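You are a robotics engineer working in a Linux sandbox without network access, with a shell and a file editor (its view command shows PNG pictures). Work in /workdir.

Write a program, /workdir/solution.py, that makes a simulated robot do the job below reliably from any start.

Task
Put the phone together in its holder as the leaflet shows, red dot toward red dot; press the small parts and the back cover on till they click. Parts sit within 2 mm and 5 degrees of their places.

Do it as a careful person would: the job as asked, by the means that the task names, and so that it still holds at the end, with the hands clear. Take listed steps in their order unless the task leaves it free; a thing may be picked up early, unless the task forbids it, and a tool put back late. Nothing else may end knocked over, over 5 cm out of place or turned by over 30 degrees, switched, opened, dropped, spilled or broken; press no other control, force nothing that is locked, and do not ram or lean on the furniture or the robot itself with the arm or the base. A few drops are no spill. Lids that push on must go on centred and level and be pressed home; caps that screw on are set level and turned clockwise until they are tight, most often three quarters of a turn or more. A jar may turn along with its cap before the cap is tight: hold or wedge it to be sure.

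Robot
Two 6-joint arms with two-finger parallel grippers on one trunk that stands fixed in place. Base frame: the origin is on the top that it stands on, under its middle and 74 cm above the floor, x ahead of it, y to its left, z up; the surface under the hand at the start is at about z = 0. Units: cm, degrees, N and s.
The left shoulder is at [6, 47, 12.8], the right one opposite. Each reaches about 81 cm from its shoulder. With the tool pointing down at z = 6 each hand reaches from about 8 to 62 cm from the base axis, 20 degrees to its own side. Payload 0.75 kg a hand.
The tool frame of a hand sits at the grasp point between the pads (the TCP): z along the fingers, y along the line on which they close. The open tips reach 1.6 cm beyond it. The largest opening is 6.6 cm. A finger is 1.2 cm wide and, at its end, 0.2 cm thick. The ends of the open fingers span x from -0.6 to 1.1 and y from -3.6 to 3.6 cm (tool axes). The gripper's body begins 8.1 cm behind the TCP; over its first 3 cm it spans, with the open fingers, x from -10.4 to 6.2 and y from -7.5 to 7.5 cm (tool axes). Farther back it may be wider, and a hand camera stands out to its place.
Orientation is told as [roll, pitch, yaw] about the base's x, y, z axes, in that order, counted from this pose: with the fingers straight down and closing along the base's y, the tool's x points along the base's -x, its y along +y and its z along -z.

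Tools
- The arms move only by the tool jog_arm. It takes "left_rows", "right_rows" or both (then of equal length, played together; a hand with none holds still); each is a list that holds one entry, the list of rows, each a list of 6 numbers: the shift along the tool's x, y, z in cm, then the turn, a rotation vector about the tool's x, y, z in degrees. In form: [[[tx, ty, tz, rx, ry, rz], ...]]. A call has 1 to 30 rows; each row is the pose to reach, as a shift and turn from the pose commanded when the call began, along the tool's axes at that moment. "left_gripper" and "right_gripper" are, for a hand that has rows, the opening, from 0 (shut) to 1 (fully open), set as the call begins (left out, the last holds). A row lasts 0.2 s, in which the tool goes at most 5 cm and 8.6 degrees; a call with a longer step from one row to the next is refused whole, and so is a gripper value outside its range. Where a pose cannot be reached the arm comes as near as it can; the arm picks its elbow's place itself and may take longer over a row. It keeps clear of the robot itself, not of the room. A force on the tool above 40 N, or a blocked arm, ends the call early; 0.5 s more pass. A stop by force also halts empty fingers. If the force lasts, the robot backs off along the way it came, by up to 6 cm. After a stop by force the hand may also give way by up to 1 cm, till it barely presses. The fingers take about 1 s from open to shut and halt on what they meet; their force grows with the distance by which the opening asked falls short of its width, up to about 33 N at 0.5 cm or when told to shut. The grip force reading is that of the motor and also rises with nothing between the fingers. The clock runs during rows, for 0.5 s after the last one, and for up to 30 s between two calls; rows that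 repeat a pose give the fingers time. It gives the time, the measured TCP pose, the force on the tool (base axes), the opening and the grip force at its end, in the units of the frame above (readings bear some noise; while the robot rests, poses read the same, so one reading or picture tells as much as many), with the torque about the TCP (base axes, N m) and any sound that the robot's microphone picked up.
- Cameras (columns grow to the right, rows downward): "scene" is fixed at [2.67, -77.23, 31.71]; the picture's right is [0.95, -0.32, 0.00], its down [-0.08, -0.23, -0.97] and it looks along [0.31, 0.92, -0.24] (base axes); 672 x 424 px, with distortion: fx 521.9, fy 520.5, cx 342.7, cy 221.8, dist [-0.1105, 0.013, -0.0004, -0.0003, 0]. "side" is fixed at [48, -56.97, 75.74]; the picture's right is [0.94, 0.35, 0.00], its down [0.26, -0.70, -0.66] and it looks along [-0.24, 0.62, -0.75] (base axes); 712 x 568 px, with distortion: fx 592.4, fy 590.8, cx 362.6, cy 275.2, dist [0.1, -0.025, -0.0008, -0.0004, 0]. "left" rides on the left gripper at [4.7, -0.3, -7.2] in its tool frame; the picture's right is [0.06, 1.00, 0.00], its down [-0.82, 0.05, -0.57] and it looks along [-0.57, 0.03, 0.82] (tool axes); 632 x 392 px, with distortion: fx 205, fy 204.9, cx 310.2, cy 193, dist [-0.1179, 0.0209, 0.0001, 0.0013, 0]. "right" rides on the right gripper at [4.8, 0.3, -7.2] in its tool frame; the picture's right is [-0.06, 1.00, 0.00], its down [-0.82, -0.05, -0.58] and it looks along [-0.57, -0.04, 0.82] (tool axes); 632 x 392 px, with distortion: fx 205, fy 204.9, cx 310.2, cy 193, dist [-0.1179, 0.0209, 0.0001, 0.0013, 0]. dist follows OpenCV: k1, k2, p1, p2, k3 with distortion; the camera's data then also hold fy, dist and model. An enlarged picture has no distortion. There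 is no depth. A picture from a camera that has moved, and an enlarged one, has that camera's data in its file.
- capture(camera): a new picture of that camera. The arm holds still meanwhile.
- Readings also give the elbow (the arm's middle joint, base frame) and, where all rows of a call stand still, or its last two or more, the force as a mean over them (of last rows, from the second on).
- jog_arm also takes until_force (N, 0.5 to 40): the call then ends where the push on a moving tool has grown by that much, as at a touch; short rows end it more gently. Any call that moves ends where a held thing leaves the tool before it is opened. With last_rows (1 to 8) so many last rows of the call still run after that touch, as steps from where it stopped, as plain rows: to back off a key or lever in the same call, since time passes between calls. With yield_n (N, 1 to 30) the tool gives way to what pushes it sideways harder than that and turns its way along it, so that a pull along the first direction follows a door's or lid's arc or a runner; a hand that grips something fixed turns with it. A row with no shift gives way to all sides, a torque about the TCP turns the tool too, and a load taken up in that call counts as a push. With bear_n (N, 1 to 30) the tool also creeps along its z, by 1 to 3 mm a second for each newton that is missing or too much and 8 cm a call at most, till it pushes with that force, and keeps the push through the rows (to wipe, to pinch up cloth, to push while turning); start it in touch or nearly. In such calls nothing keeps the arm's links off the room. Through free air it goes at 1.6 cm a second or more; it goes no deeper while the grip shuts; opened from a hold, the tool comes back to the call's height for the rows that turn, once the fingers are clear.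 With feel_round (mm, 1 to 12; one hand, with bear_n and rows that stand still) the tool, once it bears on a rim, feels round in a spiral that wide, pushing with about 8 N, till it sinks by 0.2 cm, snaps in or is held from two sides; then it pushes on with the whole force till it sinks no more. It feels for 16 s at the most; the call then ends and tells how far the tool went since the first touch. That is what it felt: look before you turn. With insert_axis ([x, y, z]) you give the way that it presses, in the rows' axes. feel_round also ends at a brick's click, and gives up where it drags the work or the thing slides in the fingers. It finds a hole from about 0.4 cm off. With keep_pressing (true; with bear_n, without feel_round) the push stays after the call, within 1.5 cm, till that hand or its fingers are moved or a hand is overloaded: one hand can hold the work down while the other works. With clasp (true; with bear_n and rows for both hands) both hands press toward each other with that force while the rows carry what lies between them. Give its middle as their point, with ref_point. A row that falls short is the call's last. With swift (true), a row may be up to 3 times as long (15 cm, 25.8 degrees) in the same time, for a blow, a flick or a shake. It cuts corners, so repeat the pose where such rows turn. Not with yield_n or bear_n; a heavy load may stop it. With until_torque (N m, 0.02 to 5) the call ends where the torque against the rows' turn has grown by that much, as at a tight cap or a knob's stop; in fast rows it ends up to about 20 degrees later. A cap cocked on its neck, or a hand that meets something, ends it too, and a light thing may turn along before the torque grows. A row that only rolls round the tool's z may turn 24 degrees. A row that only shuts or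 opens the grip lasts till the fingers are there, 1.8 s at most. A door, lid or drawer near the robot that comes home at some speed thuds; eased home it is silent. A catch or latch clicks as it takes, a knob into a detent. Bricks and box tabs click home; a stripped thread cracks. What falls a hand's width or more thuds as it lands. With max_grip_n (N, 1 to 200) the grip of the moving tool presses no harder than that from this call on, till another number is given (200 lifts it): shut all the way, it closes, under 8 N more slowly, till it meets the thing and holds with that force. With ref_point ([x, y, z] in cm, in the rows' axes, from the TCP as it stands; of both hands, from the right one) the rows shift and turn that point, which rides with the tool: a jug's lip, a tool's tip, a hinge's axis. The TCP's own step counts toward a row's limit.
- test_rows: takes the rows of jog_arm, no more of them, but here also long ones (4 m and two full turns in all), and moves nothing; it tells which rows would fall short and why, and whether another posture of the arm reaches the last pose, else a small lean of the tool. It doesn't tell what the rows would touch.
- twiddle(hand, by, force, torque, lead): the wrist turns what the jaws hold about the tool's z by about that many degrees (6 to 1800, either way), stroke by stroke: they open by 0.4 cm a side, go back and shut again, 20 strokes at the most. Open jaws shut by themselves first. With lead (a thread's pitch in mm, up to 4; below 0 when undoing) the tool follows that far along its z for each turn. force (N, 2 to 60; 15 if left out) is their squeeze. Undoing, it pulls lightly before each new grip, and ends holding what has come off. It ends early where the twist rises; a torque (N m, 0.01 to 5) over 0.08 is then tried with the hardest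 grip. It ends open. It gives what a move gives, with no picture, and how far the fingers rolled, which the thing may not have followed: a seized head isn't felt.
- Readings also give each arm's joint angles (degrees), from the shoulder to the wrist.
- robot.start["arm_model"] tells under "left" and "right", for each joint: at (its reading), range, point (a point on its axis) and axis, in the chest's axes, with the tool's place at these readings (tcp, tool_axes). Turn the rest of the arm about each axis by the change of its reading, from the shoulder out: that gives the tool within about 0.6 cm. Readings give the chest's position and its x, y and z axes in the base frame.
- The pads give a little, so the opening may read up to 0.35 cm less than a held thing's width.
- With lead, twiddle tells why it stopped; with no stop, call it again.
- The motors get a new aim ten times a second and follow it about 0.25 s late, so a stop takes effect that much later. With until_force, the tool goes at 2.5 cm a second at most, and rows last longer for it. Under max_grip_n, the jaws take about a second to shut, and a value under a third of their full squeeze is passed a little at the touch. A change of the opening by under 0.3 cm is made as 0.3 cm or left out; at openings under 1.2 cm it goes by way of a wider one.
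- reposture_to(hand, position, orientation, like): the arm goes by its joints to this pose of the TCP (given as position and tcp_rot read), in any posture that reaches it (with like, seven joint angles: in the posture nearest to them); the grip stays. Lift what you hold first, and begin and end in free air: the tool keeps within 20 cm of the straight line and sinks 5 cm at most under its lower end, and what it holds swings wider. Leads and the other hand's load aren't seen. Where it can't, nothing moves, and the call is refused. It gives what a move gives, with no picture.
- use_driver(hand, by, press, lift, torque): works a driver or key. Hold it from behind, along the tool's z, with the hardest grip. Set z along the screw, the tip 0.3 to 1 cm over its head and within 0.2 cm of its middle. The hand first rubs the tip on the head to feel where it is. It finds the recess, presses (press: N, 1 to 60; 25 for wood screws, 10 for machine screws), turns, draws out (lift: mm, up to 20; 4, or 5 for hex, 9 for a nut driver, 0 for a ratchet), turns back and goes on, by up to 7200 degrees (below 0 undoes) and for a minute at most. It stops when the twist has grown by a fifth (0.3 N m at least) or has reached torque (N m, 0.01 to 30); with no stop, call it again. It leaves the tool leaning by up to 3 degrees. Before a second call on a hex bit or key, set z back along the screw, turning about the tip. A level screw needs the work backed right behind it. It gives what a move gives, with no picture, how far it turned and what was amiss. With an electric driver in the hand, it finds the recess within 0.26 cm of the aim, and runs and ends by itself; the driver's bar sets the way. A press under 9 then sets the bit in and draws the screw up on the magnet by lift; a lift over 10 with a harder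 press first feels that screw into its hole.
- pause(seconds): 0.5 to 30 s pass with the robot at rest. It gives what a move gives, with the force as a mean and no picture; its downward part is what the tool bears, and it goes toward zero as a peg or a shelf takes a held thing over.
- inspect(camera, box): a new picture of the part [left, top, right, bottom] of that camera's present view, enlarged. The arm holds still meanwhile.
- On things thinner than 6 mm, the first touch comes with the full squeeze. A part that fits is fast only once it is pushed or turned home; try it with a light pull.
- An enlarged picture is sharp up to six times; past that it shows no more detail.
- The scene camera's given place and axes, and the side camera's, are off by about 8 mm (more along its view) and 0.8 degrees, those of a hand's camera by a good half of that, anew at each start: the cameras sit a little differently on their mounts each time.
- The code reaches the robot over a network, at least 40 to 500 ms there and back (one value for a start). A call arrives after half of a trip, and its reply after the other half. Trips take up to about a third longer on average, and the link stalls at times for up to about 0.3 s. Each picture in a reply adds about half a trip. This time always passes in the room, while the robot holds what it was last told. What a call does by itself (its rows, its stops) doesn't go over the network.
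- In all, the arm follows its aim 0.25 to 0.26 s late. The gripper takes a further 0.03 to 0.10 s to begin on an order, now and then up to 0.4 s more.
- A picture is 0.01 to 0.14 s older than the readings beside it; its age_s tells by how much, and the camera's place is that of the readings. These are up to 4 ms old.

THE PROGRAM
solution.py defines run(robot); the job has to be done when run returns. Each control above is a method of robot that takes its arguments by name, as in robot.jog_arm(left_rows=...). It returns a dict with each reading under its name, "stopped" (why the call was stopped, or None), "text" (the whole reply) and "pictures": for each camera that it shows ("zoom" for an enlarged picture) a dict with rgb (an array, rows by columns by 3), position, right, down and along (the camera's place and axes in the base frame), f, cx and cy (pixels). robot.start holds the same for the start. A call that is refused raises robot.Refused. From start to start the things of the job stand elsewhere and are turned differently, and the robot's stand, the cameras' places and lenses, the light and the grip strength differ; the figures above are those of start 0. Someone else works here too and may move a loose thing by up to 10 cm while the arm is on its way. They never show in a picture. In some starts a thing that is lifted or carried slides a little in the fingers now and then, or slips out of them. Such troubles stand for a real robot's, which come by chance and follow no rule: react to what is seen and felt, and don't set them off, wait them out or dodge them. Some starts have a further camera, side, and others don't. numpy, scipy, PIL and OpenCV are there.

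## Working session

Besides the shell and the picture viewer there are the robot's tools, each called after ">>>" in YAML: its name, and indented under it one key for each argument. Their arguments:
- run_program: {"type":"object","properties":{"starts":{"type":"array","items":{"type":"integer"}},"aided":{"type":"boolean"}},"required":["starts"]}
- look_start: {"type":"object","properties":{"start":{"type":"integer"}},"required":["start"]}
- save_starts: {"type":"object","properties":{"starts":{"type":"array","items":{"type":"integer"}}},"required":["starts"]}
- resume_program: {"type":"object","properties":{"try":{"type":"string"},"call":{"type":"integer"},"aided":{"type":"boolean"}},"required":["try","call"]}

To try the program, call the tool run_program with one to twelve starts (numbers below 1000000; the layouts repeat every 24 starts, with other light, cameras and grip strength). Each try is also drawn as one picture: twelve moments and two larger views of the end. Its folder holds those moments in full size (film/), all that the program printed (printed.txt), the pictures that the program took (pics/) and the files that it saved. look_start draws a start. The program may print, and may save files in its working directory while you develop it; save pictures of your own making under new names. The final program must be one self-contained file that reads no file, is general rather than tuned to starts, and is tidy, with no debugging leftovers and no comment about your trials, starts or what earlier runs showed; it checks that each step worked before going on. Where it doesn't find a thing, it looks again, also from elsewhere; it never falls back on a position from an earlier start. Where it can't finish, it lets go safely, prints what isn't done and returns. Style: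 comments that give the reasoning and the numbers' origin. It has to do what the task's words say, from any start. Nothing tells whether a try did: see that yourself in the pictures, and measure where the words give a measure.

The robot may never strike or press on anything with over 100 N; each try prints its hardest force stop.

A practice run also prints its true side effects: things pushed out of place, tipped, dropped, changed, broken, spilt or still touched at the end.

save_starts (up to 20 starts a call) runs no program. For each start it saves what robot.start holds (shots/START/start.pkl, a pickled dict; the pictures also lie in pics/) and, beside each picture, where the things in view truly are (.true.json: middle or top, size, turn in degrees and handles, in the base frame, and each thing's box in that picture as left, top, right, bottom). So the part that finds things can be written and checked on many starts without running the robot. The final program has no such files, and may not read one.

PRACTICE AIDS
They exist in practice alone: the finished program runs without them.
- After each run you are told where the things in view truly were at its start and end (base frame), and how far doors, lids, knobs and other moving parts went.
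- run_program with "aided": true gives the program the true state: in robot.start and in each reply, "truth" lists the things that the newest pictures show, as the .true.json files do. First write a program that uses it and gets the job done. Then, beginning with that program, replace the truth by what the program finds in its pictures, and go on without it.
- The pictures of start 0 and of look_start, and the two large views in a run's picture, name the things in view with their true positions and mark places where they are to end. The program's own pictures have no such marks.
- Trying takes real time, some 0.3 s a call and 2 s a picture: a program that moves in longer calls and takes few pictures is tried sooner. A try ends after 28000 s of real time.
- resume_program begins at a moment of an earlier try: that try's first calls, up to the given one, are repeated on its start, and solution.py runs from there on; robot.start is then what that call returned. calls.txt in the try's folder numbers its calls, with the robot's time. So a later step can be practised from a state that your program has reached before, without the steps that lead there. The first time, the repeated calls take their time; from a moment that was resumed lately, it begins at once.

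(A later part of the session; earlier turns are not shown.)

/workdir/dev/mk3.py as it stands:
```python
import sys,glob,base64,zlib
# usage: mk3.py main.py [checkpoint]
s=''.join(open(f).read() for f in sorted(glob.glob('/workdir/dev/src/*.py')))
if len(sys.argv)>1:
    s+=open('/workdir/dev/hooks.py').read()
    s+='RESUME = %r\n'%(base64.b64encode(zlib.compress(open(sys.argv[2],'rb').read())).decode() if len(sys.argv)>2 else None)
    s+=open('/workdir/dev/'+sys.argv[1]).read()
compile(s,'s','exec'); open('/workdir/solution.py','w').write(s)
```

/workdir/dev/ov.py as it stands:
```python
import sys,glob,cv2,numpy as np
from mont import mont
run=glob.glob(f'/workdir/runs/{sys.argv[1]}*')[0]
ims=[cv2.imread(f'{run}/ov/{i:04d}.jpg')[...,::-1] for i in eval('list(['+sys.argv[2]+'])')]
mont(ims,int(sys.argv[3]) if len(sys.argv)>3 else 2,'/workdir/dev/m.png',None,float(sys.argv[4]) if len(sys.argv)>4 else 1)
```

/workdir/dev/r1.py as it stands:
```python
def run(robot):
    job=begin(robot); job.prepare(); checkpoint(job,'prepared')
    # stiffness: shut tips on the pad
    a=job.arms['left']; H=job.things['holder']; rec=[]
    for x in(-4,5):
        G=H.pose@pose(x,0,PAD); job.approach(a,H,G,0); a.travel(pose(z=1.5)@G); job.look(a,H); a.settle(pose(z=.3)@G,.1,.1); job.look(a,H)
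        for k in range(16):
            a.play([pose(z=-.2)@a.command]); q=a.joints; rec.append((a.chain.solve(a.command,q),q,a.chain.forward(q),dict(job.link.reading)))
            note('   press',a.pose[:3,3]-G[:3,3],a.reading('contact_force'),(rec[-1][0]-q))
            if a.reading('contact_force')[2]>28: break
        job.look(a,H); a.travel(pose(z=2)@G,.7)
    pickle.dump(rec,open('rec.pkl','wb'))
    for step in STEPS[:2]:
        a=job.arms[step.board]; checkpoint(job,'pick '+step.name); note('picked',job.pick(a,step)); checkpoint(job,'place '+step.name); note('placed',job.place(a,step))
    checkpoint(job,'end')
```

```bash
cd /workdir/dev && wc -l src/*.py hooks.py r1.py mk3.py ov.py && cat src/a_geom.py src/b_edges.py
```

```text
   55 src/a_geom.py
  192 src/b_edges.py
  295 src/c_arm.py
  151 src/d_models.py
   27 src/e_find.py
  197 src/f_job.py
   68 hooks.py
   15 r1.py
    8 mk3.py
    5 ov.py
 1013 total
import copy
from dataclasses import dataclass

import cv2
import numpy as np
from scipy.spatial.transform import Rotation

inv = np.linalg.inv


# ---------------------------------------------------------------- poses (4 x 4, cm, degrees)

def pose(x=0.0, y=0.0, z=0.0, yaw=0.0):
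    """A level pose."""
    return twist([x, y, z, 0, 0, yaw])


def twist(v):
    """The pose of a shift (cm) and a rotation vector (degrees)."""
    T = np.eye(4)
    T[:3, :3] = cv2.Rodrigues(np.radians(np.asarray(v[3:], float)))[0]
    T[:3, 3] = v[:3]
    return T


def untwist(T):
    return np.r_[T[:3, 3], Rotation.from_matrix(T[:3, :3]).as_rotvec(degrees=True)]


def frame_of(position, axes):
    """A pose from a place and three axes, which the readings give rounded."""
    T = np.eye(4)
    T[:3, :3] = Rotation.from_matrix(np.array(axes, float).T).as_matrix()
    T[:3, 3] = position
    return T


def apply(T, points):
    return np.asarray(points, float) @ T[:3, :3].T + T[:3, 3]


def yaw_of(T):
    return np.degrees(np.arctan2(T[1, 0], T[0, 0]))


def tilt_of(T):
    return np.degrees(np.arccos(min(1.0, abs(T[2, 2]))))


def wrap(angle, period=360):
    return (angle + period / 2) % period - period / 2


# A hand with its fingers straight down and closing along y.
DOWN = np.diag([-1.0, 1.0, -1.0, 1.0])


# ---------------------------------------------------------------- edge models

# How the inside of an outline differs from its outside, as a direction in RGB. Only the sign along
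# this direction is used, so the light's brightness and colour do not matter. ANY takes every step.
BLUE = np.array([-1.0, 0.0, 1.0]) / np.sqrt(2)
LIGHT = np.ones(3) / np.sqrt(3)
RED = np.array([2.0, -1.0, -1.0]) / np.sqrt(6)
GREEN = np.array([-1.0, 2.0, -1.0]) / np.sqrt(6)
WARM, DARK, ANY = -BLUE, -LIGHT, np.zeros(3)
GRAIN = 6.0  # grey levels: smaller steps are the camera's noise


def spread_over(length, step):
    count = int(np.ceil(length / step - 0.05))
    return (np.arange(count) + 0.5) / max(count, 1)


class Outline:
    """A rectangle with round corners (a circle where they meet), as points on its edge.

    z is one height, or two for an upright side: the height of the edge that shows on the sides
    that face the camera, and on the others. That is (foot, top) for a block, (top, foot) for a pit.
    """

    def __init__(self, x, y, length, width, radius, z, contrast, step=0.1, corners=True):
        a, b = length / 2 - radius, width / 2 - radius
        spots, normals = [], []
        for k, (cx, cy, run) in enumerate([(a, b, b), (-a, b, a), (-a, -b, b), (a, -b, a)]):
            n = np.array([np.cos(k * np.pi / 2), np.sin(k * np.pi / 2)])
            for s in spread_over(2 * run, step):
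                spots.append([cx, cy] + radius * n + 2 * run * s * np.array([n[1], -n[0]]))
                normals.append(n)
            for s in spread_over(radius * np.pi / 2 if corners else 0, step):
                n = np.array([np.cos((k + s) * np.pi / 2), np.sin((k + s) * np.pi / 2)])
                spots.append([cx, cy] + radius * n)
                normals.append(n)
        spots, count = np.array(spots) + [x, y], len(spots)
        self.near, self.far = (np.c_[spots, np.full(count, height)] for height in np.resize(z, 2))
        self.along = np.cross([0, 0, 1.0], np.c_[normals, np.zeros(count)])
        self.contrast = np.tile(contrast, (count, 1))


class Edge:
    """A straight edge that, seen from above, has the thing on its left."""

    def __init__(self, start, end, contrast, step=0.1):
        run = np.subtract(end, start)
        self.near = self.far = start + np.outer(spread_over(np.linalg.norm(run), step), run)
        self.along = np.tile(run / np.linalg.norm(run), (len(self.far), 1))
        self.contrast = np.tile(contrast, (len(self.far), 1))


class Shape:
    """A rigid thing: its outlines, and boxes (x, y, length, width, foot, top) that hide others."""

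    def __init__(self, outlines, boxes=()):
        self.near, self.far, self.along, self.contrast = (
            np.vstack([getattr(outline, name) for outline in outlines])
            for name in ("near", "far", "along", "contrast"))
        self.outward = np.cross(self.along, [0, 0, 1.0])
        self.boxes = [(np.array([x - a / 2, y - b / 2, z0]), np.array([x + a / 2, y + b / 2, z1]))
                      for x, y, a, b, z0, z1 in boxes]

    def hides(self, eye, points, margin):
        """Which points lie behind a box, seen from eye; all in this shape's own frame."""
        hidden = np.zeros(len(points), bool)
        ray = eye - points
        ray[np.abs(ray) < 1e-9] = 1e-9
        grow = np.array([margin, margin, 0.0]) - 0.015  # a box does not hide its own edges
        for low, high in self.boxes:
            t0, t1 = (low - grow - points) / ray, (high + grow - points) / ray
            enter, leave = np.minimum(t0, t1).max(1), np.maximum(t0, t1).min(1)
            hidden |= (enter < leave) & (leave > 0) & (enter < 1)
        return hidden


# ---------------------------------------------------------------- pictures

class View:
    """An enlarged picture, which has no distortion, and the pose that its camera is taken to have."""

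    def __init__(self, picture):
        self.rgb = np.asarray(picture["rgb"])[..., :3].astype(np.float32)
        self.f, self.centre = picture["f"], np.array([picture["cx"], picture["cy"]])
        self.read = frame_of(picture["position"], [picture[k] for k in ("right", "down", "along")])
        self.pose = self.read
        self.size = np.array(self.rgb.shape[1::-1])
        self.masked = np.zeros(self.rgb.shape[:2], np.uint8)

    def seen_from(self, camera):
        view = copy.copy(self)
        view.pose = camera
        return view

    def local(self, points):
        return (points - self.pose[:3, 3]) @ self.pose[:3, :3]

    def project(self, points):
        local = self.local(points)
        return self.centre + self.f * local[..., :2] / np.maximum(local[..., 2:], 0.1)

    def colours(self, pixels):
        pixels = pixels.astype(np.float32)
        return cv2.remap(self.rgb, pixels[..., 0], pixels[..., 1], cv2.INTER_LINEAR,
                         borderMode=cv2.BORDER_REPLICATE)

    def free(self, pixels):
        """Which pixels lie in the picture and not on the fingers."""
        inside = ((pixels > 3) & (pixels < self.size - 4)).all(-1)
        u, v = np.moveaxis(np.where(inside[..., None], pixels, 0).round().astype(int), -1, 0)
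        return inside & (self.masked[v, u] == 0)

    def edges(self, bodies, others=()):
        """The visible edge points of (shape, pose) pairs: place, direction and contrast."""
        found, eye = [], self.pose[:3, 3]
        blockers = [(shape, T, inv(T)) for shape, T in [*bodies, *others] if shape.boxes]
        for shape, T in bodies:
            facing = ((apply(inv(T), eye) - shape.far) * shape.outward).sum(1) > 0
            points = apply(T, np.where(facing[:, None], shape.near, shape.far))
            keep = self.free(self.project(points))
            for other, U, back in blockers:
                margin = 0 if other is shape and U is T else 0.04
                keep[keep] = ~other.hides(apply(back, eye), apply(back, points[keep]), margin)
            found.append((points[keep], shape.along[keep] @ T[:3, :3].T, shape.contrast[keep]))
        return [np.vstack(column) for column in zip(*found)]

    def across(self, points, along):
        """The pixels of edge points and their outward normals in the picture."""
        pixels = self.project(points)
        step = self.project(points + 0.01 * along) - pixels
        step /= np.linalg.norm(step, axis=1, keepdims=True) + 1e-12
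        return pixels, np.c_[-step[:, 1], step[:, 0]]

    def steps(self, pixels, normals, contrast, reach):
        """Where within reach (pixels) along each normal the colour steps most, and how strongly."""
        if not len(pixels):
            return np.zeros(0), np.zeros(0)
        offsets = np.arange(-reach - 2.5, reach + 2.6, 0.5)
        line = pixels[:, None] + offsets[:, None] * normals[:, None]
        side = np.c_[normals[:, 1], -normals[:, 0]][:, None]
        profile = sum(self.colours(line + s * side) for s in (-1.2, 0, 1.2)) / 3
        fall = (profile[:, :-4] + profile[:, 1:-3] - profile[:, 3:-1] - profile[:, 4:]) / 2
        strength = np.where(contrast.any(1)[:, None], np.einsum("nkc,nc->nk", fall, contrast),
                            np.linalg.norm(fall, axis=2))
        offsets, middle = offsets[3:-3], strength[:, 1:-1]
        peak = (middle >= strength[:, :-2]) & (middle > strength[:, 2:]) & self.free(line[:, 3:-3])
        worth = np.where(peak, np.sqrt(np.maximum(middle, 0)), 0)
        best = (worth * np.exp(-0.5 * (offsets / reach) ** 2)).argmax(1)
        row = np.arange(len(best))
        left, mid, right = (strength[row, best + i] for i in range(3))
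        fine = 0.25 * (left - right) / np.minimum(left - 2 * mid + right, -1e-6)
        return offsets[best] + np.clip(fine, -0.5, 0.5), worth[row, best] ** 2

    def match(self, bodies, others, pivot, reach):
        """For each visible edge point: how far the picture's edge lies off it (pixels), that
        edge's strength, and the pixels that the point moves per cm and degree about pivot."""
        points, along, contrast = self.edges(bodies, others)
        pixels, normals = self.across(points, along)
        local = self.local(points)
        pull = np.c_[normals, -(normals * local[:, :2]).sum(1) / local[:, 2]] * self.f / local[:, 2:]
        pull = pull @ self.pose[:3, :3].T
        turn = np.radians(np.cross(points - pivot[:3, 3], pull))
        slopes = np.c_[pull @ pivot[:3, :3], turn @ pivot[:3, :3]]
        return (*self.steps(pixels, normals, contrast, reach), slopes)


def fit(views, bodies, pivot, doubt, reaches, others=()):
    """Moves the bodies as one onto the edges in the views; others only hide them.

    doubt says how far the given poses may be off (3 in cm, 3 in degrees, in the frame pivot), and
    reaches holds the search widths in pixels, coarse to fine. Returns the move and the share of
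    the visible edge points that were then found within a pixel.
    """
    move, prior = np.eye(4), np.diag(1 / np.square(doubt))
    for reach in reaches:
        moved = [(shape, move @ T) for shape, T in bodies]
        matches = [view.match(moved, others, move @ pivot, reach) for view in views]
        offset, strength, J = (np.concatenate(column) for column in zip(*matches))
        if len(offset) < 12:
            return np.eye(4), 0.0
        so_far = untwist(inv(pivot) @ move @ pivot)
        # Neighbouring points share their errors, so each counts for less than its own scatter.
        trust = np.clip((strength - GRAIN) / (3 * GRAIN), 0, 1) / max(0.7, reach / 4) ** 2
        change = np.zeros(6)
        for width in np.geomspace(1.5 * reach, max(1.0, reach / 3), 5):
            weight = trust * np.maximum(0, 1 - ((offset - J @ change) / width) ** 2) ** 2
            change = np.linalg.solve(J.T @ (weight[:, None] * J) + prior,
                                     J.T @ (weight * offset) - prior @ so_far)
        move = move @ pivot @ twist(change) @ inv(pivot)
    return move, np.mean((np.abs(offset - J @ change) < 1.0) & (strength > GRAIN))
```

```bash
cd /workdir/dev && cat src/c_arm.py
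```

```text
# ---------------------------------------------------------------- the arms

# The hand frame sits midway between the fingertips' ends, z up and y along the closing line. The
# tips reach 1.6 cm beyond the TCP and span the tool's x from -0.6 to 1.1 cm.
TIPS = DOWN @ pose(x=-0.25, z=-1.6)
FULL_OPENING = 6.6
# From shoulder to wrist the straight arm measures 60.6 cm. Fine work keeps the elbow bent by 35
# degrees, plain moves by 25.
EASY_STRETCH, FULL_STRETCH = 57.8, 59.2


def finger(side, opening, length):
    """The silhouette of a fingertip as the hand camera sees it, in the hand frame.

    It runs down the outer edge on the camera's side, round the 1.0 x 0.16 cm end and up the far
    inner edge. The slopes were measured in pictures at several openings.
    """
    corners = np.array([[-0.5 - 0.201 * length, 0.157 + 0.456 * length, length],
                        [-0.5, 0.157, 0], [-0.5, 0, 0], [0.5, 0, 0],
                        [0.5 + 0.346 * length, 0.096 * length, length]])
    return (corners + [0, opening / 2 - 0.009, 0]) * [1, side, 1]


def fingers(opening):
    edges = []
    for side in (1, -1):
        corners = finger(side, opening, 2.0)[::side]
        edges += [Edge(a, b, DARK, 0.08) for a, b in zip(corners, corners[1:])]
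    return Shape(edges)


class Chain:
    """An arm's six joints, from the model that the robot gives."""

    JOINTS = [0, 1, 3, 4, 5, 6]  # the third of the seven is fixed

    def __init__(self, model, chest):
        self.at = np.array(model["at"])[self.JOINTS]
        self.points = apply(chest, model["point"])[self.JOINTS]
        axes = np.array(model["axis"])[self.JOINTS] @ chest[:3, :3].T
        self.axes = axes / np.linalg.norm(axes, axis=1, keepdims=True)
        self.hand = chest @ frame_of(model["tcp"], model["tool_axes"]) @ TIPS
        self.shoulder, self.wrist = self.points[1], apply(inv(self.hand), self.points[4])

    def forward(self, joints):
        """The hand's pose, and how it shifts (cm) and turns (degrees) per degree of each joint."""
        T, axes, points = np.eye(4), [], []
        for axis, point, angle in zip(self.axes, self.points, joints - self.at):
            axes.append(T[:3, :3] @ axis)
            points.append(apply(T, point))
            T = T @ pose(*point) @ twist([0, 0, 0, *axis * angle]) @ pose(*-point)
        T = T @ self.hand
        return T, np.c_[np.radians(np.cross(axes, T[:3, 3] - points)), axes].T

    def solve(self, goal, joints):
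        for _ in range(30):
            T, slopes = self.forward(joints)
            miss = np.r_[goal[:3, 3] - T[:3, 3], untwist(goal @ inv(T))[3:]]
            step = np.linalg.lstsq(slopes, miss, rcond=1e-4)[0]
            joints = joints + step * min(1, 20 / (np.abs(step).max() + 1e-9))
            if np.abs(miss).max() < 1e-4:
                break
        return joints


class Link:
    """The robot's controls; it keeps the newest readings and all that the microphone heard."""

    def __init__(self, robot):
        self.robot, self.reading, self.clicks = robot, robot.start, 0

    def call(self, control, **arguments):
        reply = getattr(self.robot, control)(**arguments)
        if "left_position" in reply:
            self.reading = reply
        self.clicks += "click" in reply["text"]
        return reply


class Arm:
    """An arm with its hand camera. Goals are true poses of the hand frame in the world.

    The readings come from the motors and are off by millimetres and degrees. Each look at known
    things measures that error (shift and turn), which then holds near that pose.
    """

    def __init__(self, link, side):
        start = link.robot.start
        self.link, self.side, self.sign = link, side, 1 if side == "left" else -1
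        chest = frame_of(start["chest position"], start["chest axes"])
        self.chain = Chain(start["arm_model"][side], chest)
        self.lens = start["pictures"][side]
        camera = frame_of(self.lens["position"], [self.lens[k] for k in ("right", "down", "along")])
        self.given_mount = self.mount = inv(self.read) @ camera
        self.shift, self.turn, self.errors = np.zeros(3), np.eye(4), {}
        self.command = self.read

    # ---- readings

    def reading(self, name):
        return self.link.reading[f"{self.side}_{name}"]

    @property
    def read(self):
        T = pose(*self.reading("position"))
        T[:3, :3] = Rotation.from_euler("xyz", self.reading("tcp_rot"), degrees=True).as_matrix()
        return T @ DOWN @ TIPS

    @property
    def pose(self):
        return self.to_true(self.read)

    @property
    def joints(self):
        """The joint angles, refined by the pose, which is given with more digits."""
        return self.chain.solve(self.read, np.array(self.reading("joint angles"))[Chain.JOINTS])

    def to_true(self, read):
        return pose(*read[:3, 3] + self.shift) @ self.turn @ pose(*-read[:3, 3]) @ read

    def to_read(self, true):
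        return pose(*true[:3, 3] - self.shift) @ inv(self.turn) @ pose(*-true[:3, 3]) @ true

    def correct(self, views, move, site):
        """Takes in that a site appears moved by move in these views, and so the hand by its inverse."""
        read = views[-1].read @ inv(self.given_mount)
        true = inv(move) @ self.to_true(read)
        self.shift = true[:3, 3] - read[:3, 3]
        self.turn = frame_of([0, 0, 0], read[:3, :3] @ true[:3, :3].T)
        self.errors[site.name] = self.shift, self.turn
        for view in views:
            view.pose = inv(move) @ view.pose

    def recall(self, site):
        self.shift, self.turn = self.errors.get(site.name, (self.shift, self.turn))

    # ---- pictures

    def picture(self, points=None):
        """A picture enlarged to hold these points of the world, or the whole one."""
        height, width = self.lens["rgb"].shape[:2]
        box = [0, 0, width, height]
        if points is not None:
            local = apply(inv(self.pose @ self.mount), points)
            flat = local[:, :2] / np.maximum(local[:, 2:], 0.5 * np.hypot(*local[:, :2].T)[:, None])
            k1, k2 = self.lens["dist"][:2]
            r2 = (flat ** 2).sum(1, keepdims=True)
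            pixels = flat * (1 + k1 * r2 + k2 * r2 ** 2) * self.lens["f"]
            pixels += [self.lens["cx"], self.lens["cy"]]
            # Below the fingertips, at two thirds of the height, the camera sees only the room.
            pixels = np.clip(pixels, 0, [width, 0.66 * height])
            low, high = pixels.min(0), pixels.max(0)
            half = np.clip(max((high - low) / [width, height]), 1 / 6, 1) * np.array([width, height]) / 2
            middle = np.clip((low + high) / 2, half, [width, height] - half)
            box = [int(round(v)) for v in (*middle - half, *middle + half)]
        view = View(self.link.call("inspect", camera=self.side, box=box)["pictures"]["zoom"])
        hand = self.to_true(view.read @ inv(self.given_mount))
        view.pose = hand @ self.mount
        for side in (1, -1):
            # From 1.2 cm above its tip, a finger and the gripper fill the picture out to its side.
            corners = np.vstack([finger(side, self.reading("opening"), 1.2)[:-1],
                                 finger(side, self.reading("opening"), 8.0)[-1]])
            corners = np.vstack([corners, corners[[-1, 0]] + [0, 40 * side, 0]])
            outline = view.project(apply(hand, corners)).round().astype(np.int32)
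            cv2.fillPoly(view.masked, [outline], 1)
        view.masked = cv2.dilate(view.masked, np.ones((7, 7), np.uint8))
        return view

    def calibrate(self):
        """Finds the camera's true place on the hand from the fingertips in its pictures."""
        for opening, reaches in ((None, (30, 20, 12, 6, 3)), (FULL_OPENING, (12, 6, 3, 2, 2))):
            self.grip(FULL_OPENING)
            tips = [finger(side, FULL_OPENING, 1.0) for side in (1, -1)]
            view = self.picture(apply(self.pose, np.vstack(tips)) if opening else None)
            view.masked[:] = 0
            view.pose = self.mount
            # The mount is off by up to 1 cm along the camera's view, 0.5 cm across and 0.5 degrees.
            move, share = fit([view], [(fingers(self.reading("opening")), np.eye(4))], self.mount,
                              [0.5, 0.5, 1.0, 0.4, 0.4, 0.4], reaches)
            self.mount = inv(move) @ self.mount
        return share > 0.8

    # ---- moves

    def play(self, commands, opening=None, **options):
        """Sends poses of the hand, as the readings count them, as rows."""
        back = inv(self.command @ inv(TIPS))
        options[f"{self.side}_rows"] = [[untwist(back @ T @ inv(TIPS)).tolist() for T in commands]]
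        if opening is not None:
            options[f"{self.side}_gripper"] = float(np.clip(opening / FULL_OPENING, 0, 1))
        self.command = commands[-1]
        return self.link.call("jog_arm", **options)["stopped"]

    def grip(self, opening, **options):
        return self.play([self.command] * 3, opening, **options)

    def reposture(self, goal):
        """Goes to a pose by the joints, which also makes the command known exactly."""
        tcp = self.to_read(goal) @ inv(TIPS) @ DOWN
        self.link.call("reposture_to", hand=self.side, position=tcp[:3, 3].tolist(),
                       orientation=Rotation.from_matrix(tcp[:3, :3]).as_euler("xyz", True).tolist())
        self.command = self.to_read(goal)

    def wound(self, T):
        """The wrist's turn for a pose: its yaw, counted from the direction of the arm."""
        outward = T[:2, 3] - self.chain.shoulder[:2]
        return wrap(yaw_of(T) - np.degrees(np.arctan2(outward[1], outward[0])))

    def stretch(self, goal):
        return np.linalg.norm(apply(self.to_read(goal), self.chain.wrist) - self.chain.shoulder)

    def lean_for(self, goal, axis, stretch):
        """The least turn about an axis of the hand frame that brings goal within reach."""
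        for angle in np.arange(0, 45, 0.5):
            for lean in (twist([0, 0, 0, *np.multiply(axis, sign * angle)]) for sign in (1, -1)):
                if self.stretch(goal @ lean) < stretch:
                    return lean
        raise Trouble(f"the {self.side} arm cannot reach {goal[:3, 3].round()}")

    def glide(self, command, step, opening=None):
        """Takes the command along a straight line, step cm and 7 degrees a row at most."""
        start = self.command
        # The wrist cannot turn through 180 degrees, so the hand takes the way that avoids it.
        winding = self.wound(command) - self.wound(start)
        turn = winding + wrap(yaw_of(command) - yaw_of(start) - winding)
        run = command[:3, 3] - start[:3, 3]
        lean = untwist(inv(pose(yaw=turn) @ start) @ command)[3:]
        count = int(np.ceil(max(np.linalg.norm(run) / step, (abs(turn) + np.linalg.norm(lean)) / 7, 1)))
        rows = [pose(*start[:3, 3] + s * run, s * turn) @ pose(*-start[:3, 3]) @ start
                @ twist([0, 0, 0, *s * lean]) for s in np.arange(1, count + 1) / count]
        # A row's turn is a rotation vector from the call's start, so a call turns under 180 degrees.
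        for first in range(0, count, 24):
            stopped = self.play(rows[first:first + 24], opening)
            if stopped:
                raise Trouble(f"the {self.side} arm was stopped: {stopped}")

    @staticmethod
    def friction(slopes):
        """For each joint (degrees): the command's lead that just carries the arm's weight, and how
        far the command may then differ either way before the joint slides. Measured in free air;
        the shoulder's share grows with the reach, which is what it lifts the hand per degree."""
        lift = slopes[2, 1]
        return (np.array([0, 1.1 * lift, -0.47, 0, -0.05, 0]),
                np.array([0.33, 0.3 - 0.6 * lift, 0.55, 0.15, 0.15, 0.2]))

    def travel(self, goal, step=3.0, opening=None):
        """A plain move, good to a few millimetres; the hand leans where it must to get there."""
        sideways = np.cross([0, 0, 1], goal[:3, 3] - self.chain.shoulder) @ goal[:3, :3]
        goal = goal @ self.lean_for(goal, sideways / np.linalg.norm(sideways), FULL_STRETCH)
        joints = guess = self.joints
        guess = guess + np.eye(6)[5] * (self.wound(self.to_read(goal)) - self.wound(self.read))
        want = self.chain.solve(self.to_read(goal), guess)
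        sag, band = self.friction(self.chain.forward(want)[1])
        lead = sag + 0.85 * band * np.tanh((want - joints) / 0.2)
        self.glide(self.chain.forward(want + lead)[0], step, opening)

    def settle(self, goal, across=0.03, up=0.03, calls=16):
        """Brings the fingertips to goal within across (level) and up (cm), in spite of friction.

        The three big joints stick and then jump by millimetres, but inside their friction band they
        creep smoothly (degrees a second for each degree of lead, measured). So they creep to the
        right height, while the two light wrist joints take up what is missing sideways.
        """
        creep, wound = np.array([0.025, 0.02, 0.045]), np.zeros(3)
        target = self.to_read(goal)
        for _ in range(calls):
            joints = self.joints
            want = self.chain.solve(target, joints)
            slopes = self.chain.forward(want)[1]
            miss, gap = target[:3, 3] - self.read[:3, 3], want - joints
            if np.hypot(*miss[:2]) < across and abs(miss[2]) < up and np.abs(gap).max() < 0.9:
                return True
            if np.abs(miss).max() > 0.22 or np.abs(gap).max() > 0.9:
                self.travel(goal, 0.4)
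                continue
            sag, band = self.friction(slopes)
            big = np.sign(gap[:3]) * np.maximum(np.abs(gap[:3]) - [0.1, np.inf, 0.2], 0)
            share = np.array([0, 1, 0.7])
            big += share * (miss[2] - slopes[2, :3] @ big) / (slopes[2, :3] @ share)
            most = 0.6 * band[:3]
            seconds = np.clip((np.abs(big) / (creep * most))[1:].max(), 1, 6.6)
            lead = np.clip(big / (creep * seconds), -most, most)
            crept = lead * creep * seconds
            wrist = np.r_[np.linalg.solve(slopes[:2, 3:5], miss[:2] - slopes[:2, :3] @ crept),
                          gap[5] - gap[0] + crept[0]]
            wound += 0.3 * np.clip(wrist, -0.2, 0.2)
            lead = np.r_[lead, 0.8 * wrist + 0.1 * np.tanh(wrist / 0.05) + wound]
            self.play([self.chain.forward(joints + sag + lead)[0]] * max(1, int(5 * (seconds - 0.6))))
        return False


class Trouble(Exception):
    """A step did not work out."""
```

```bash
cd /workdir/dev && cat src/d_models.py src/e_find.py
```

```text
# ---------------------------------------------------------------- the things

# All measures (cm) come from fitting these outlines to hand camera pictures from all sides. A
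# part's x points to the red dot once it is in the phone, and its z = 0 is the face it rests on.
SIGNS = (1, -1)
PAD, PEDESTAL = 2.0, 1.4  # heights over the table: the holder's pad, the parts on their boards
FLOOR, WALL = 0.2, 0.78  # heights in the frame
PCB, FENCE = 0.065, 0.12  # a circuit board's thickness, and its sockets' height over it


def circle(x, y, diameter, z, contrast, step=0.1):
    return Outline(x, y, diameter, diameter, diameter / 2, z, contrast, step)


def block(length, width, height, *marks):
    """A small box with marks on its top. Its sides mirror what is round it, so they are left out."""
    return Shape([Outline(0, 0, length, width, 0, height, ANY, min(0.2, width / 12)), *marks],
                 [(0, 0, length, width, 0, height)])


def socket(x, y, length, width, contrast):
    return [Outline(x, y, length + 0.16, width + 0.16, 0.12, (PCB, PCB + FENCE), contrast, 0.12, False),
            Outline(x, y, length, width, 0.05, (PCB + 0.11, PCB), -contrast, 0.12, False)]


def board(length, width):
    return Shape([Outline(0, 0, length, width, 0.85, (0.19, 0.4), BLUE, 0.4)])


STOPS = ([(i * 4.79, j * 3.53, 1.8, 0.615) for i in SIGNS for j in SIGNS]
         + [(i * 7.325, 0, 0.615, 3.6) for i in SIGNS])
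HOLDER = Shape([Outline(0, 0, 15.32, 7.73, 0.1, (0.87, PAD), BLUE, 0.25, False),
                Outline(0, 0, 19.11, 10.33, 0.6, (0, 0.79), BLUE, 0.4, False),
                circle(8.626, 0, 1.28, 0.87, RED, 0.15),
                *[circle(i * 8.677, j * 4.285, 0.32, 1.0, DARK, 0.1) for i in SIGNS for j in SIGNS],
                *[Outline(x, y, a, b, 0, 2.337, ANY, 0.15, False) for x, y, a, b in STOPS],
                *[Outline(x, y, a - 0.4, b - 0.4, 0, 2.543, LIGHT, 0.15, False) for x, y, a, b in STOPS]],
               [(0, 0, 15.3, 7.7, 0.87, PAD), *[(x, y, a - 0.1, b - 0.1, PAD, 2.337) for x, y, a, b in STOPS]])

SHAPES = {
    "frame": Shape([Outline(0, 0, 14.03, 6.41, 0.95, (0.1, WALL), ANY, 0.2),
                    Outline(0, 0, 13.58, 5.955, 0.735, (WALL, FLOOR), LIGHT, 0.2),
                    Outline(-1.105, 0, 5.0, 4.2, 0, 0.213, DARK, 0.2),
                    circle(4.606, 0, 1.29, 0.213, RED, 0.15),
                    *[Outline(x, 0, 0.2, 5.6, 0, (FLOOR, 0.54), DARK, 0.2, False) for x in (-4.512, 2.3)]],
                   [(0, 0, 13.4, 5.8, 0, FLOOR), *[(0, i * 3.09, 12.4, 0.22, 0, WALL) for i in SIGNS],
                    *[(i * 6.9, 0, 0.22, 4.8, 0, WALL) for i in SIGNS],
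                    *[(x, 0, 0.16, 5.9, 0, 0.5) for x in (-4.512, 2.3)]]),
    "main board": Shape([Outline(0, 0, 4.29, 5.855, 0.7, (0.02, PCB), ANY, 0.15, False),
                         Outline(-0.945, -1.655, 1.3, 1.3, 0, 0.234, DARK),
                         Outline(0.354, -1.356, 0.9, 0.9, 0, 0.234, DARK),
                         Outline(-0.349, -1.597, 3.01, 2.0, 0, (PCB, 0.125), RED, 0.15),
                         Outline(-1.63, 0.296, 0.607, 1.01, 0, 0.135, WARM),
                         *socket(-0.987, 1.85, 1.673, 1.673, RED), *socket(0.914, 1.85, 1.372, 1.372, RED)],
                        [(0, 0, 4.29, 5.855, 0, PCB)]),
    "charging board": Shape([Outline(0, 0, 2.07, 5.866, 0.65, (0.02, PCB), ANY, 0.12, False),
                             Outline(0.545, 0.295, 0.607, 1.01, 0, 0.13, WARM),
                             Outline(-0.66, 0, 0.696, 0.886, 0.1, 0.27, WARM, 0.1, False),
                             *socket(0.07, 1.603, 1.665, 1.07, WARM), *socket(0.07, -1.435, 1.665, 1.572, DARK)],
                            [(0, 0, 2.07, 5.866, 0, PCB)]),
    "large camera": block(1.61, 1.61, 0.313, circle(0, 0, 1.206, (0.313, 0.412), DARK)),
    "small camera": block(1.31, 1.31, 0.313, circle(0, 0, 0.981, (0.313, 0.412), DARK)),
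    "shield": block(3.2, 2.2, 0.093, *[circle(0.46 * (i - 2.5), 0.6 * j, 0.13, 0.093, DARK, 0.12)
                                       for i in range(6) for j in (-1, 0, 1)]),
    "vibration motor": block(1.61, 1.01, 0.3, Outline(0, 0, 1.01, 0.606, 0.164, 0.3, -RED)),
    "loudspeaker": block(1.61, 1.51, 0.33, Outline(0, 0, 1.156, 1.057, 0.22, 0.33, LIGHT)),
    "battery": block(6.53, 5.874, 0.361, Outline(2.96, 0, 0.61, 5.874, 0, 0.361, WARM, 0.2),
                     Outline(1.654, 2.3, 1.5, 1.2, 0.42, 0.361, GREEN)),
    "connector strip": Shape([Outline(0, 0, 7.51, 1.01, 0, 0.025, WARM, 0.15),
                              *[Outline(i * 4.06, 0, 0.614, 1.01, 0, 0.038, ANY) for i in SIGNS]],
                             [(0, 0, 8.73, 1.01, -0.02, 0.025)]),
    "back cover": Shape([Outline(0, 0, 14.0, 6.385, 0.935, 0.075, ANY, 0.2),
                         circle(3.606, 1.85, 1.607, 0.22, LIGHT), circle(3.606, 1.85, 1.13, 0.22, DARK),
                         circle(5.507, 1.85, 1.306, 0.22, LIGHT), circle(5.507, 1.85, 0.917, 0.22, DARK)],
                        [(0, 0, 14.0, 4.8, 0, 0.075), (0, 0, 12.4, 6.385, 0, 0.075),
                         (0, 0, 13.5, 5.9, 0, 0.075)]),
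}

BOARDS = {"left": (21, 20), "right": (27, 20)}


@dataclass
class Step:
    """What there is to know about one part."""

    name: str
    board: str  # the board it lies on, and so the arm that fetches it
    slot: tuple  # its place on that board
    seat: str  # what it goes into
    place: tuple  # its place in that
    width: float  # across the fingers
    grip: tuple  # where the fingertips take it: x, y, z, yaw in its own frame
    ledge: float  # how high over its seat the fingertips must stay when they let go
    presses: tuple = ()  # where it is pressed till it clicks: x, y, z in its own frame


# The leaflet's order.
STEPS = [
    Step("frame", "left", (0.045, -5.2), "holder", (0, 0, PAD), 6.41, (0, 0, 0.48, 0), 0.55),
    Step("main board", "left", (-6.585, 4.8), "frame", (4.593, 0, FLOOR), 5.855, (-0.3, 0, -0.1, 0), 0.62),
    Step("charging board", "right", (-10.82, 4.6), "frame", (-5.7, 0, FLOOR), 5.866, (0.3, 0, -0.1, 0), 0.62),
    Step("large camera", "left", (1.03, 4.79), "main board", (-0.987, 1.85, PCB), 1.61, (0, 0, 0.14, 90),
         0.2, ((0, 0, 0.41),)),
    Step("small camera", "left", (6.63, 4.79), "main board", (0.914, 1.85, PCB), 1.31, (0, 0, 0.14, 0),
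         0.2, ((0, 0, 0.41),)),
    Step("shield", "right", (5.2, 7.0), "main board", (-0.349, -1.597, 0.235), 3.2, (0, 0, -0.04, 90),
         0.0, ((0, 0, 0.09),)),
    Step("vibration motor", "right", (-5.4, 7.0), "charging board", (0.07, 1.603, PCB), 1.01, (0, 0, 0.14, 0),
         0.2, ((0, 0, 0.3),)),
    Step("loudspeaker", "right", (-5.4, 2.2), "charging board", (0.07, -1.435, PCB), 1.51, (0, 0, 0.15, 0),
         0.2, ((0, 0, 0.33),)),
    Step("battery", "right", (8.607, -5.615), "frame", (-1.106, 0, FLOOR), 5.874, (0, 0, 0.17, 0), 0.62),
    Step("connector strip", "right", (5.2, 2.2), "frame", (-1.093, 0.295, 0.58), 1.01, (0, 0, -0.12, 0),
         0.03, ((4.06, 0, 0.04), (-4.06, 0, 0.04))),
    Step("back cover", "right", (-5.2, -5.62), "frame", (0, 0, WALL), 6.39, (0, 0, -0.09, 0),
         0.04, ((0, 0, 0.075),)),
]


class Thing:
    """A thing and where it is, counted from its base: another thing, an arm or the table (None)."""

    def __init__(self, name, shape, base=None, local=None):
        self.name, self.shape, self.base, self.local = name, shape, base, local

    @property
    def pose(self):
        return self.local if self.base is None else self.base.pose @ self.local

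    @property
    def site(self):
        """The board, holder or arm that carries it in the end, or the thing itself."""
        if self.base is None:
            return self
        return self.base.site if isinstance(self.base, Thing) else self.base

    @property
    def body(self):
        return self.shape, self.pose

    def put(self, base, world_pose):
        self.base, self.local = base, world_pose if base is None else inv(base.pose) @ world_pose

    def corners(self, margin):
        return rectangle(self.pose, *np.abs(self.shape.far[:, :2]).max(0) + margin)


def rectangle(T, half_length, half_width):
    return apply(T, [[i * half_length, j * half_width, 0] for i in SIGNS for j in SIGNS])


def likeliest_place(view, length, width, z, side):
    """Where a blue rectangle of this size lies at height z, as (score, level pose), or roughly so.

    The picture is laid flat on a grid; the score is the share of a band inside the rectangle's
    edge that is blue and of a band outside it that is not. side keeps to one half of the table.
    """
    cell = 0.5
    xs, ys = np.arange(-5, 65, cell), np.arange(-60, 60, cell)
    grid = np.stack([*np.meshgrid(xs, ys, indexing="ij"), np.full((len(xs), len(ys)), z)], -1)
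    pixels = view.project(grid)
    colour = view.colours(pixels)
    blue = (colour[..., 2] - colour[..., 0]) > 0.15 * colour.sum(-1) + 2
    flat = (np.where(blue, 1, -1) * view.free(pixels)).astype(np.float32)
    u, v = np.meshgrid(*[np.arange(-40, 41) * cell] * 2, indexing="ij")
    best = (-1, None)
    for yaw in range(-180, 0, 4):
        c, s = np.cos(np.radians(yaw)), np.sin(np.radians(yaw))
        out = np.maximum(np.abs(c * u + s * v) - length / 2, np.abs(c * v - s * u) - width / 2)
        bands = np.float32((out > -2) & (out < 0)) - np.float32((out > 0) & (out < 1.5))
        score = cv2.filter2D(flat, -1, bands, borderType=cv2.BORDER_CONSTANT) / np.abs(bands).sum()
        score[:, side * ys < 0] = -1
        i, j = np.unravel_index(score.argmax(), score.shape)
        if score[i, j] > best[0]:
            best = score[i, j], pose(xs[i], ys[j], 0, yaw)
    return best
```

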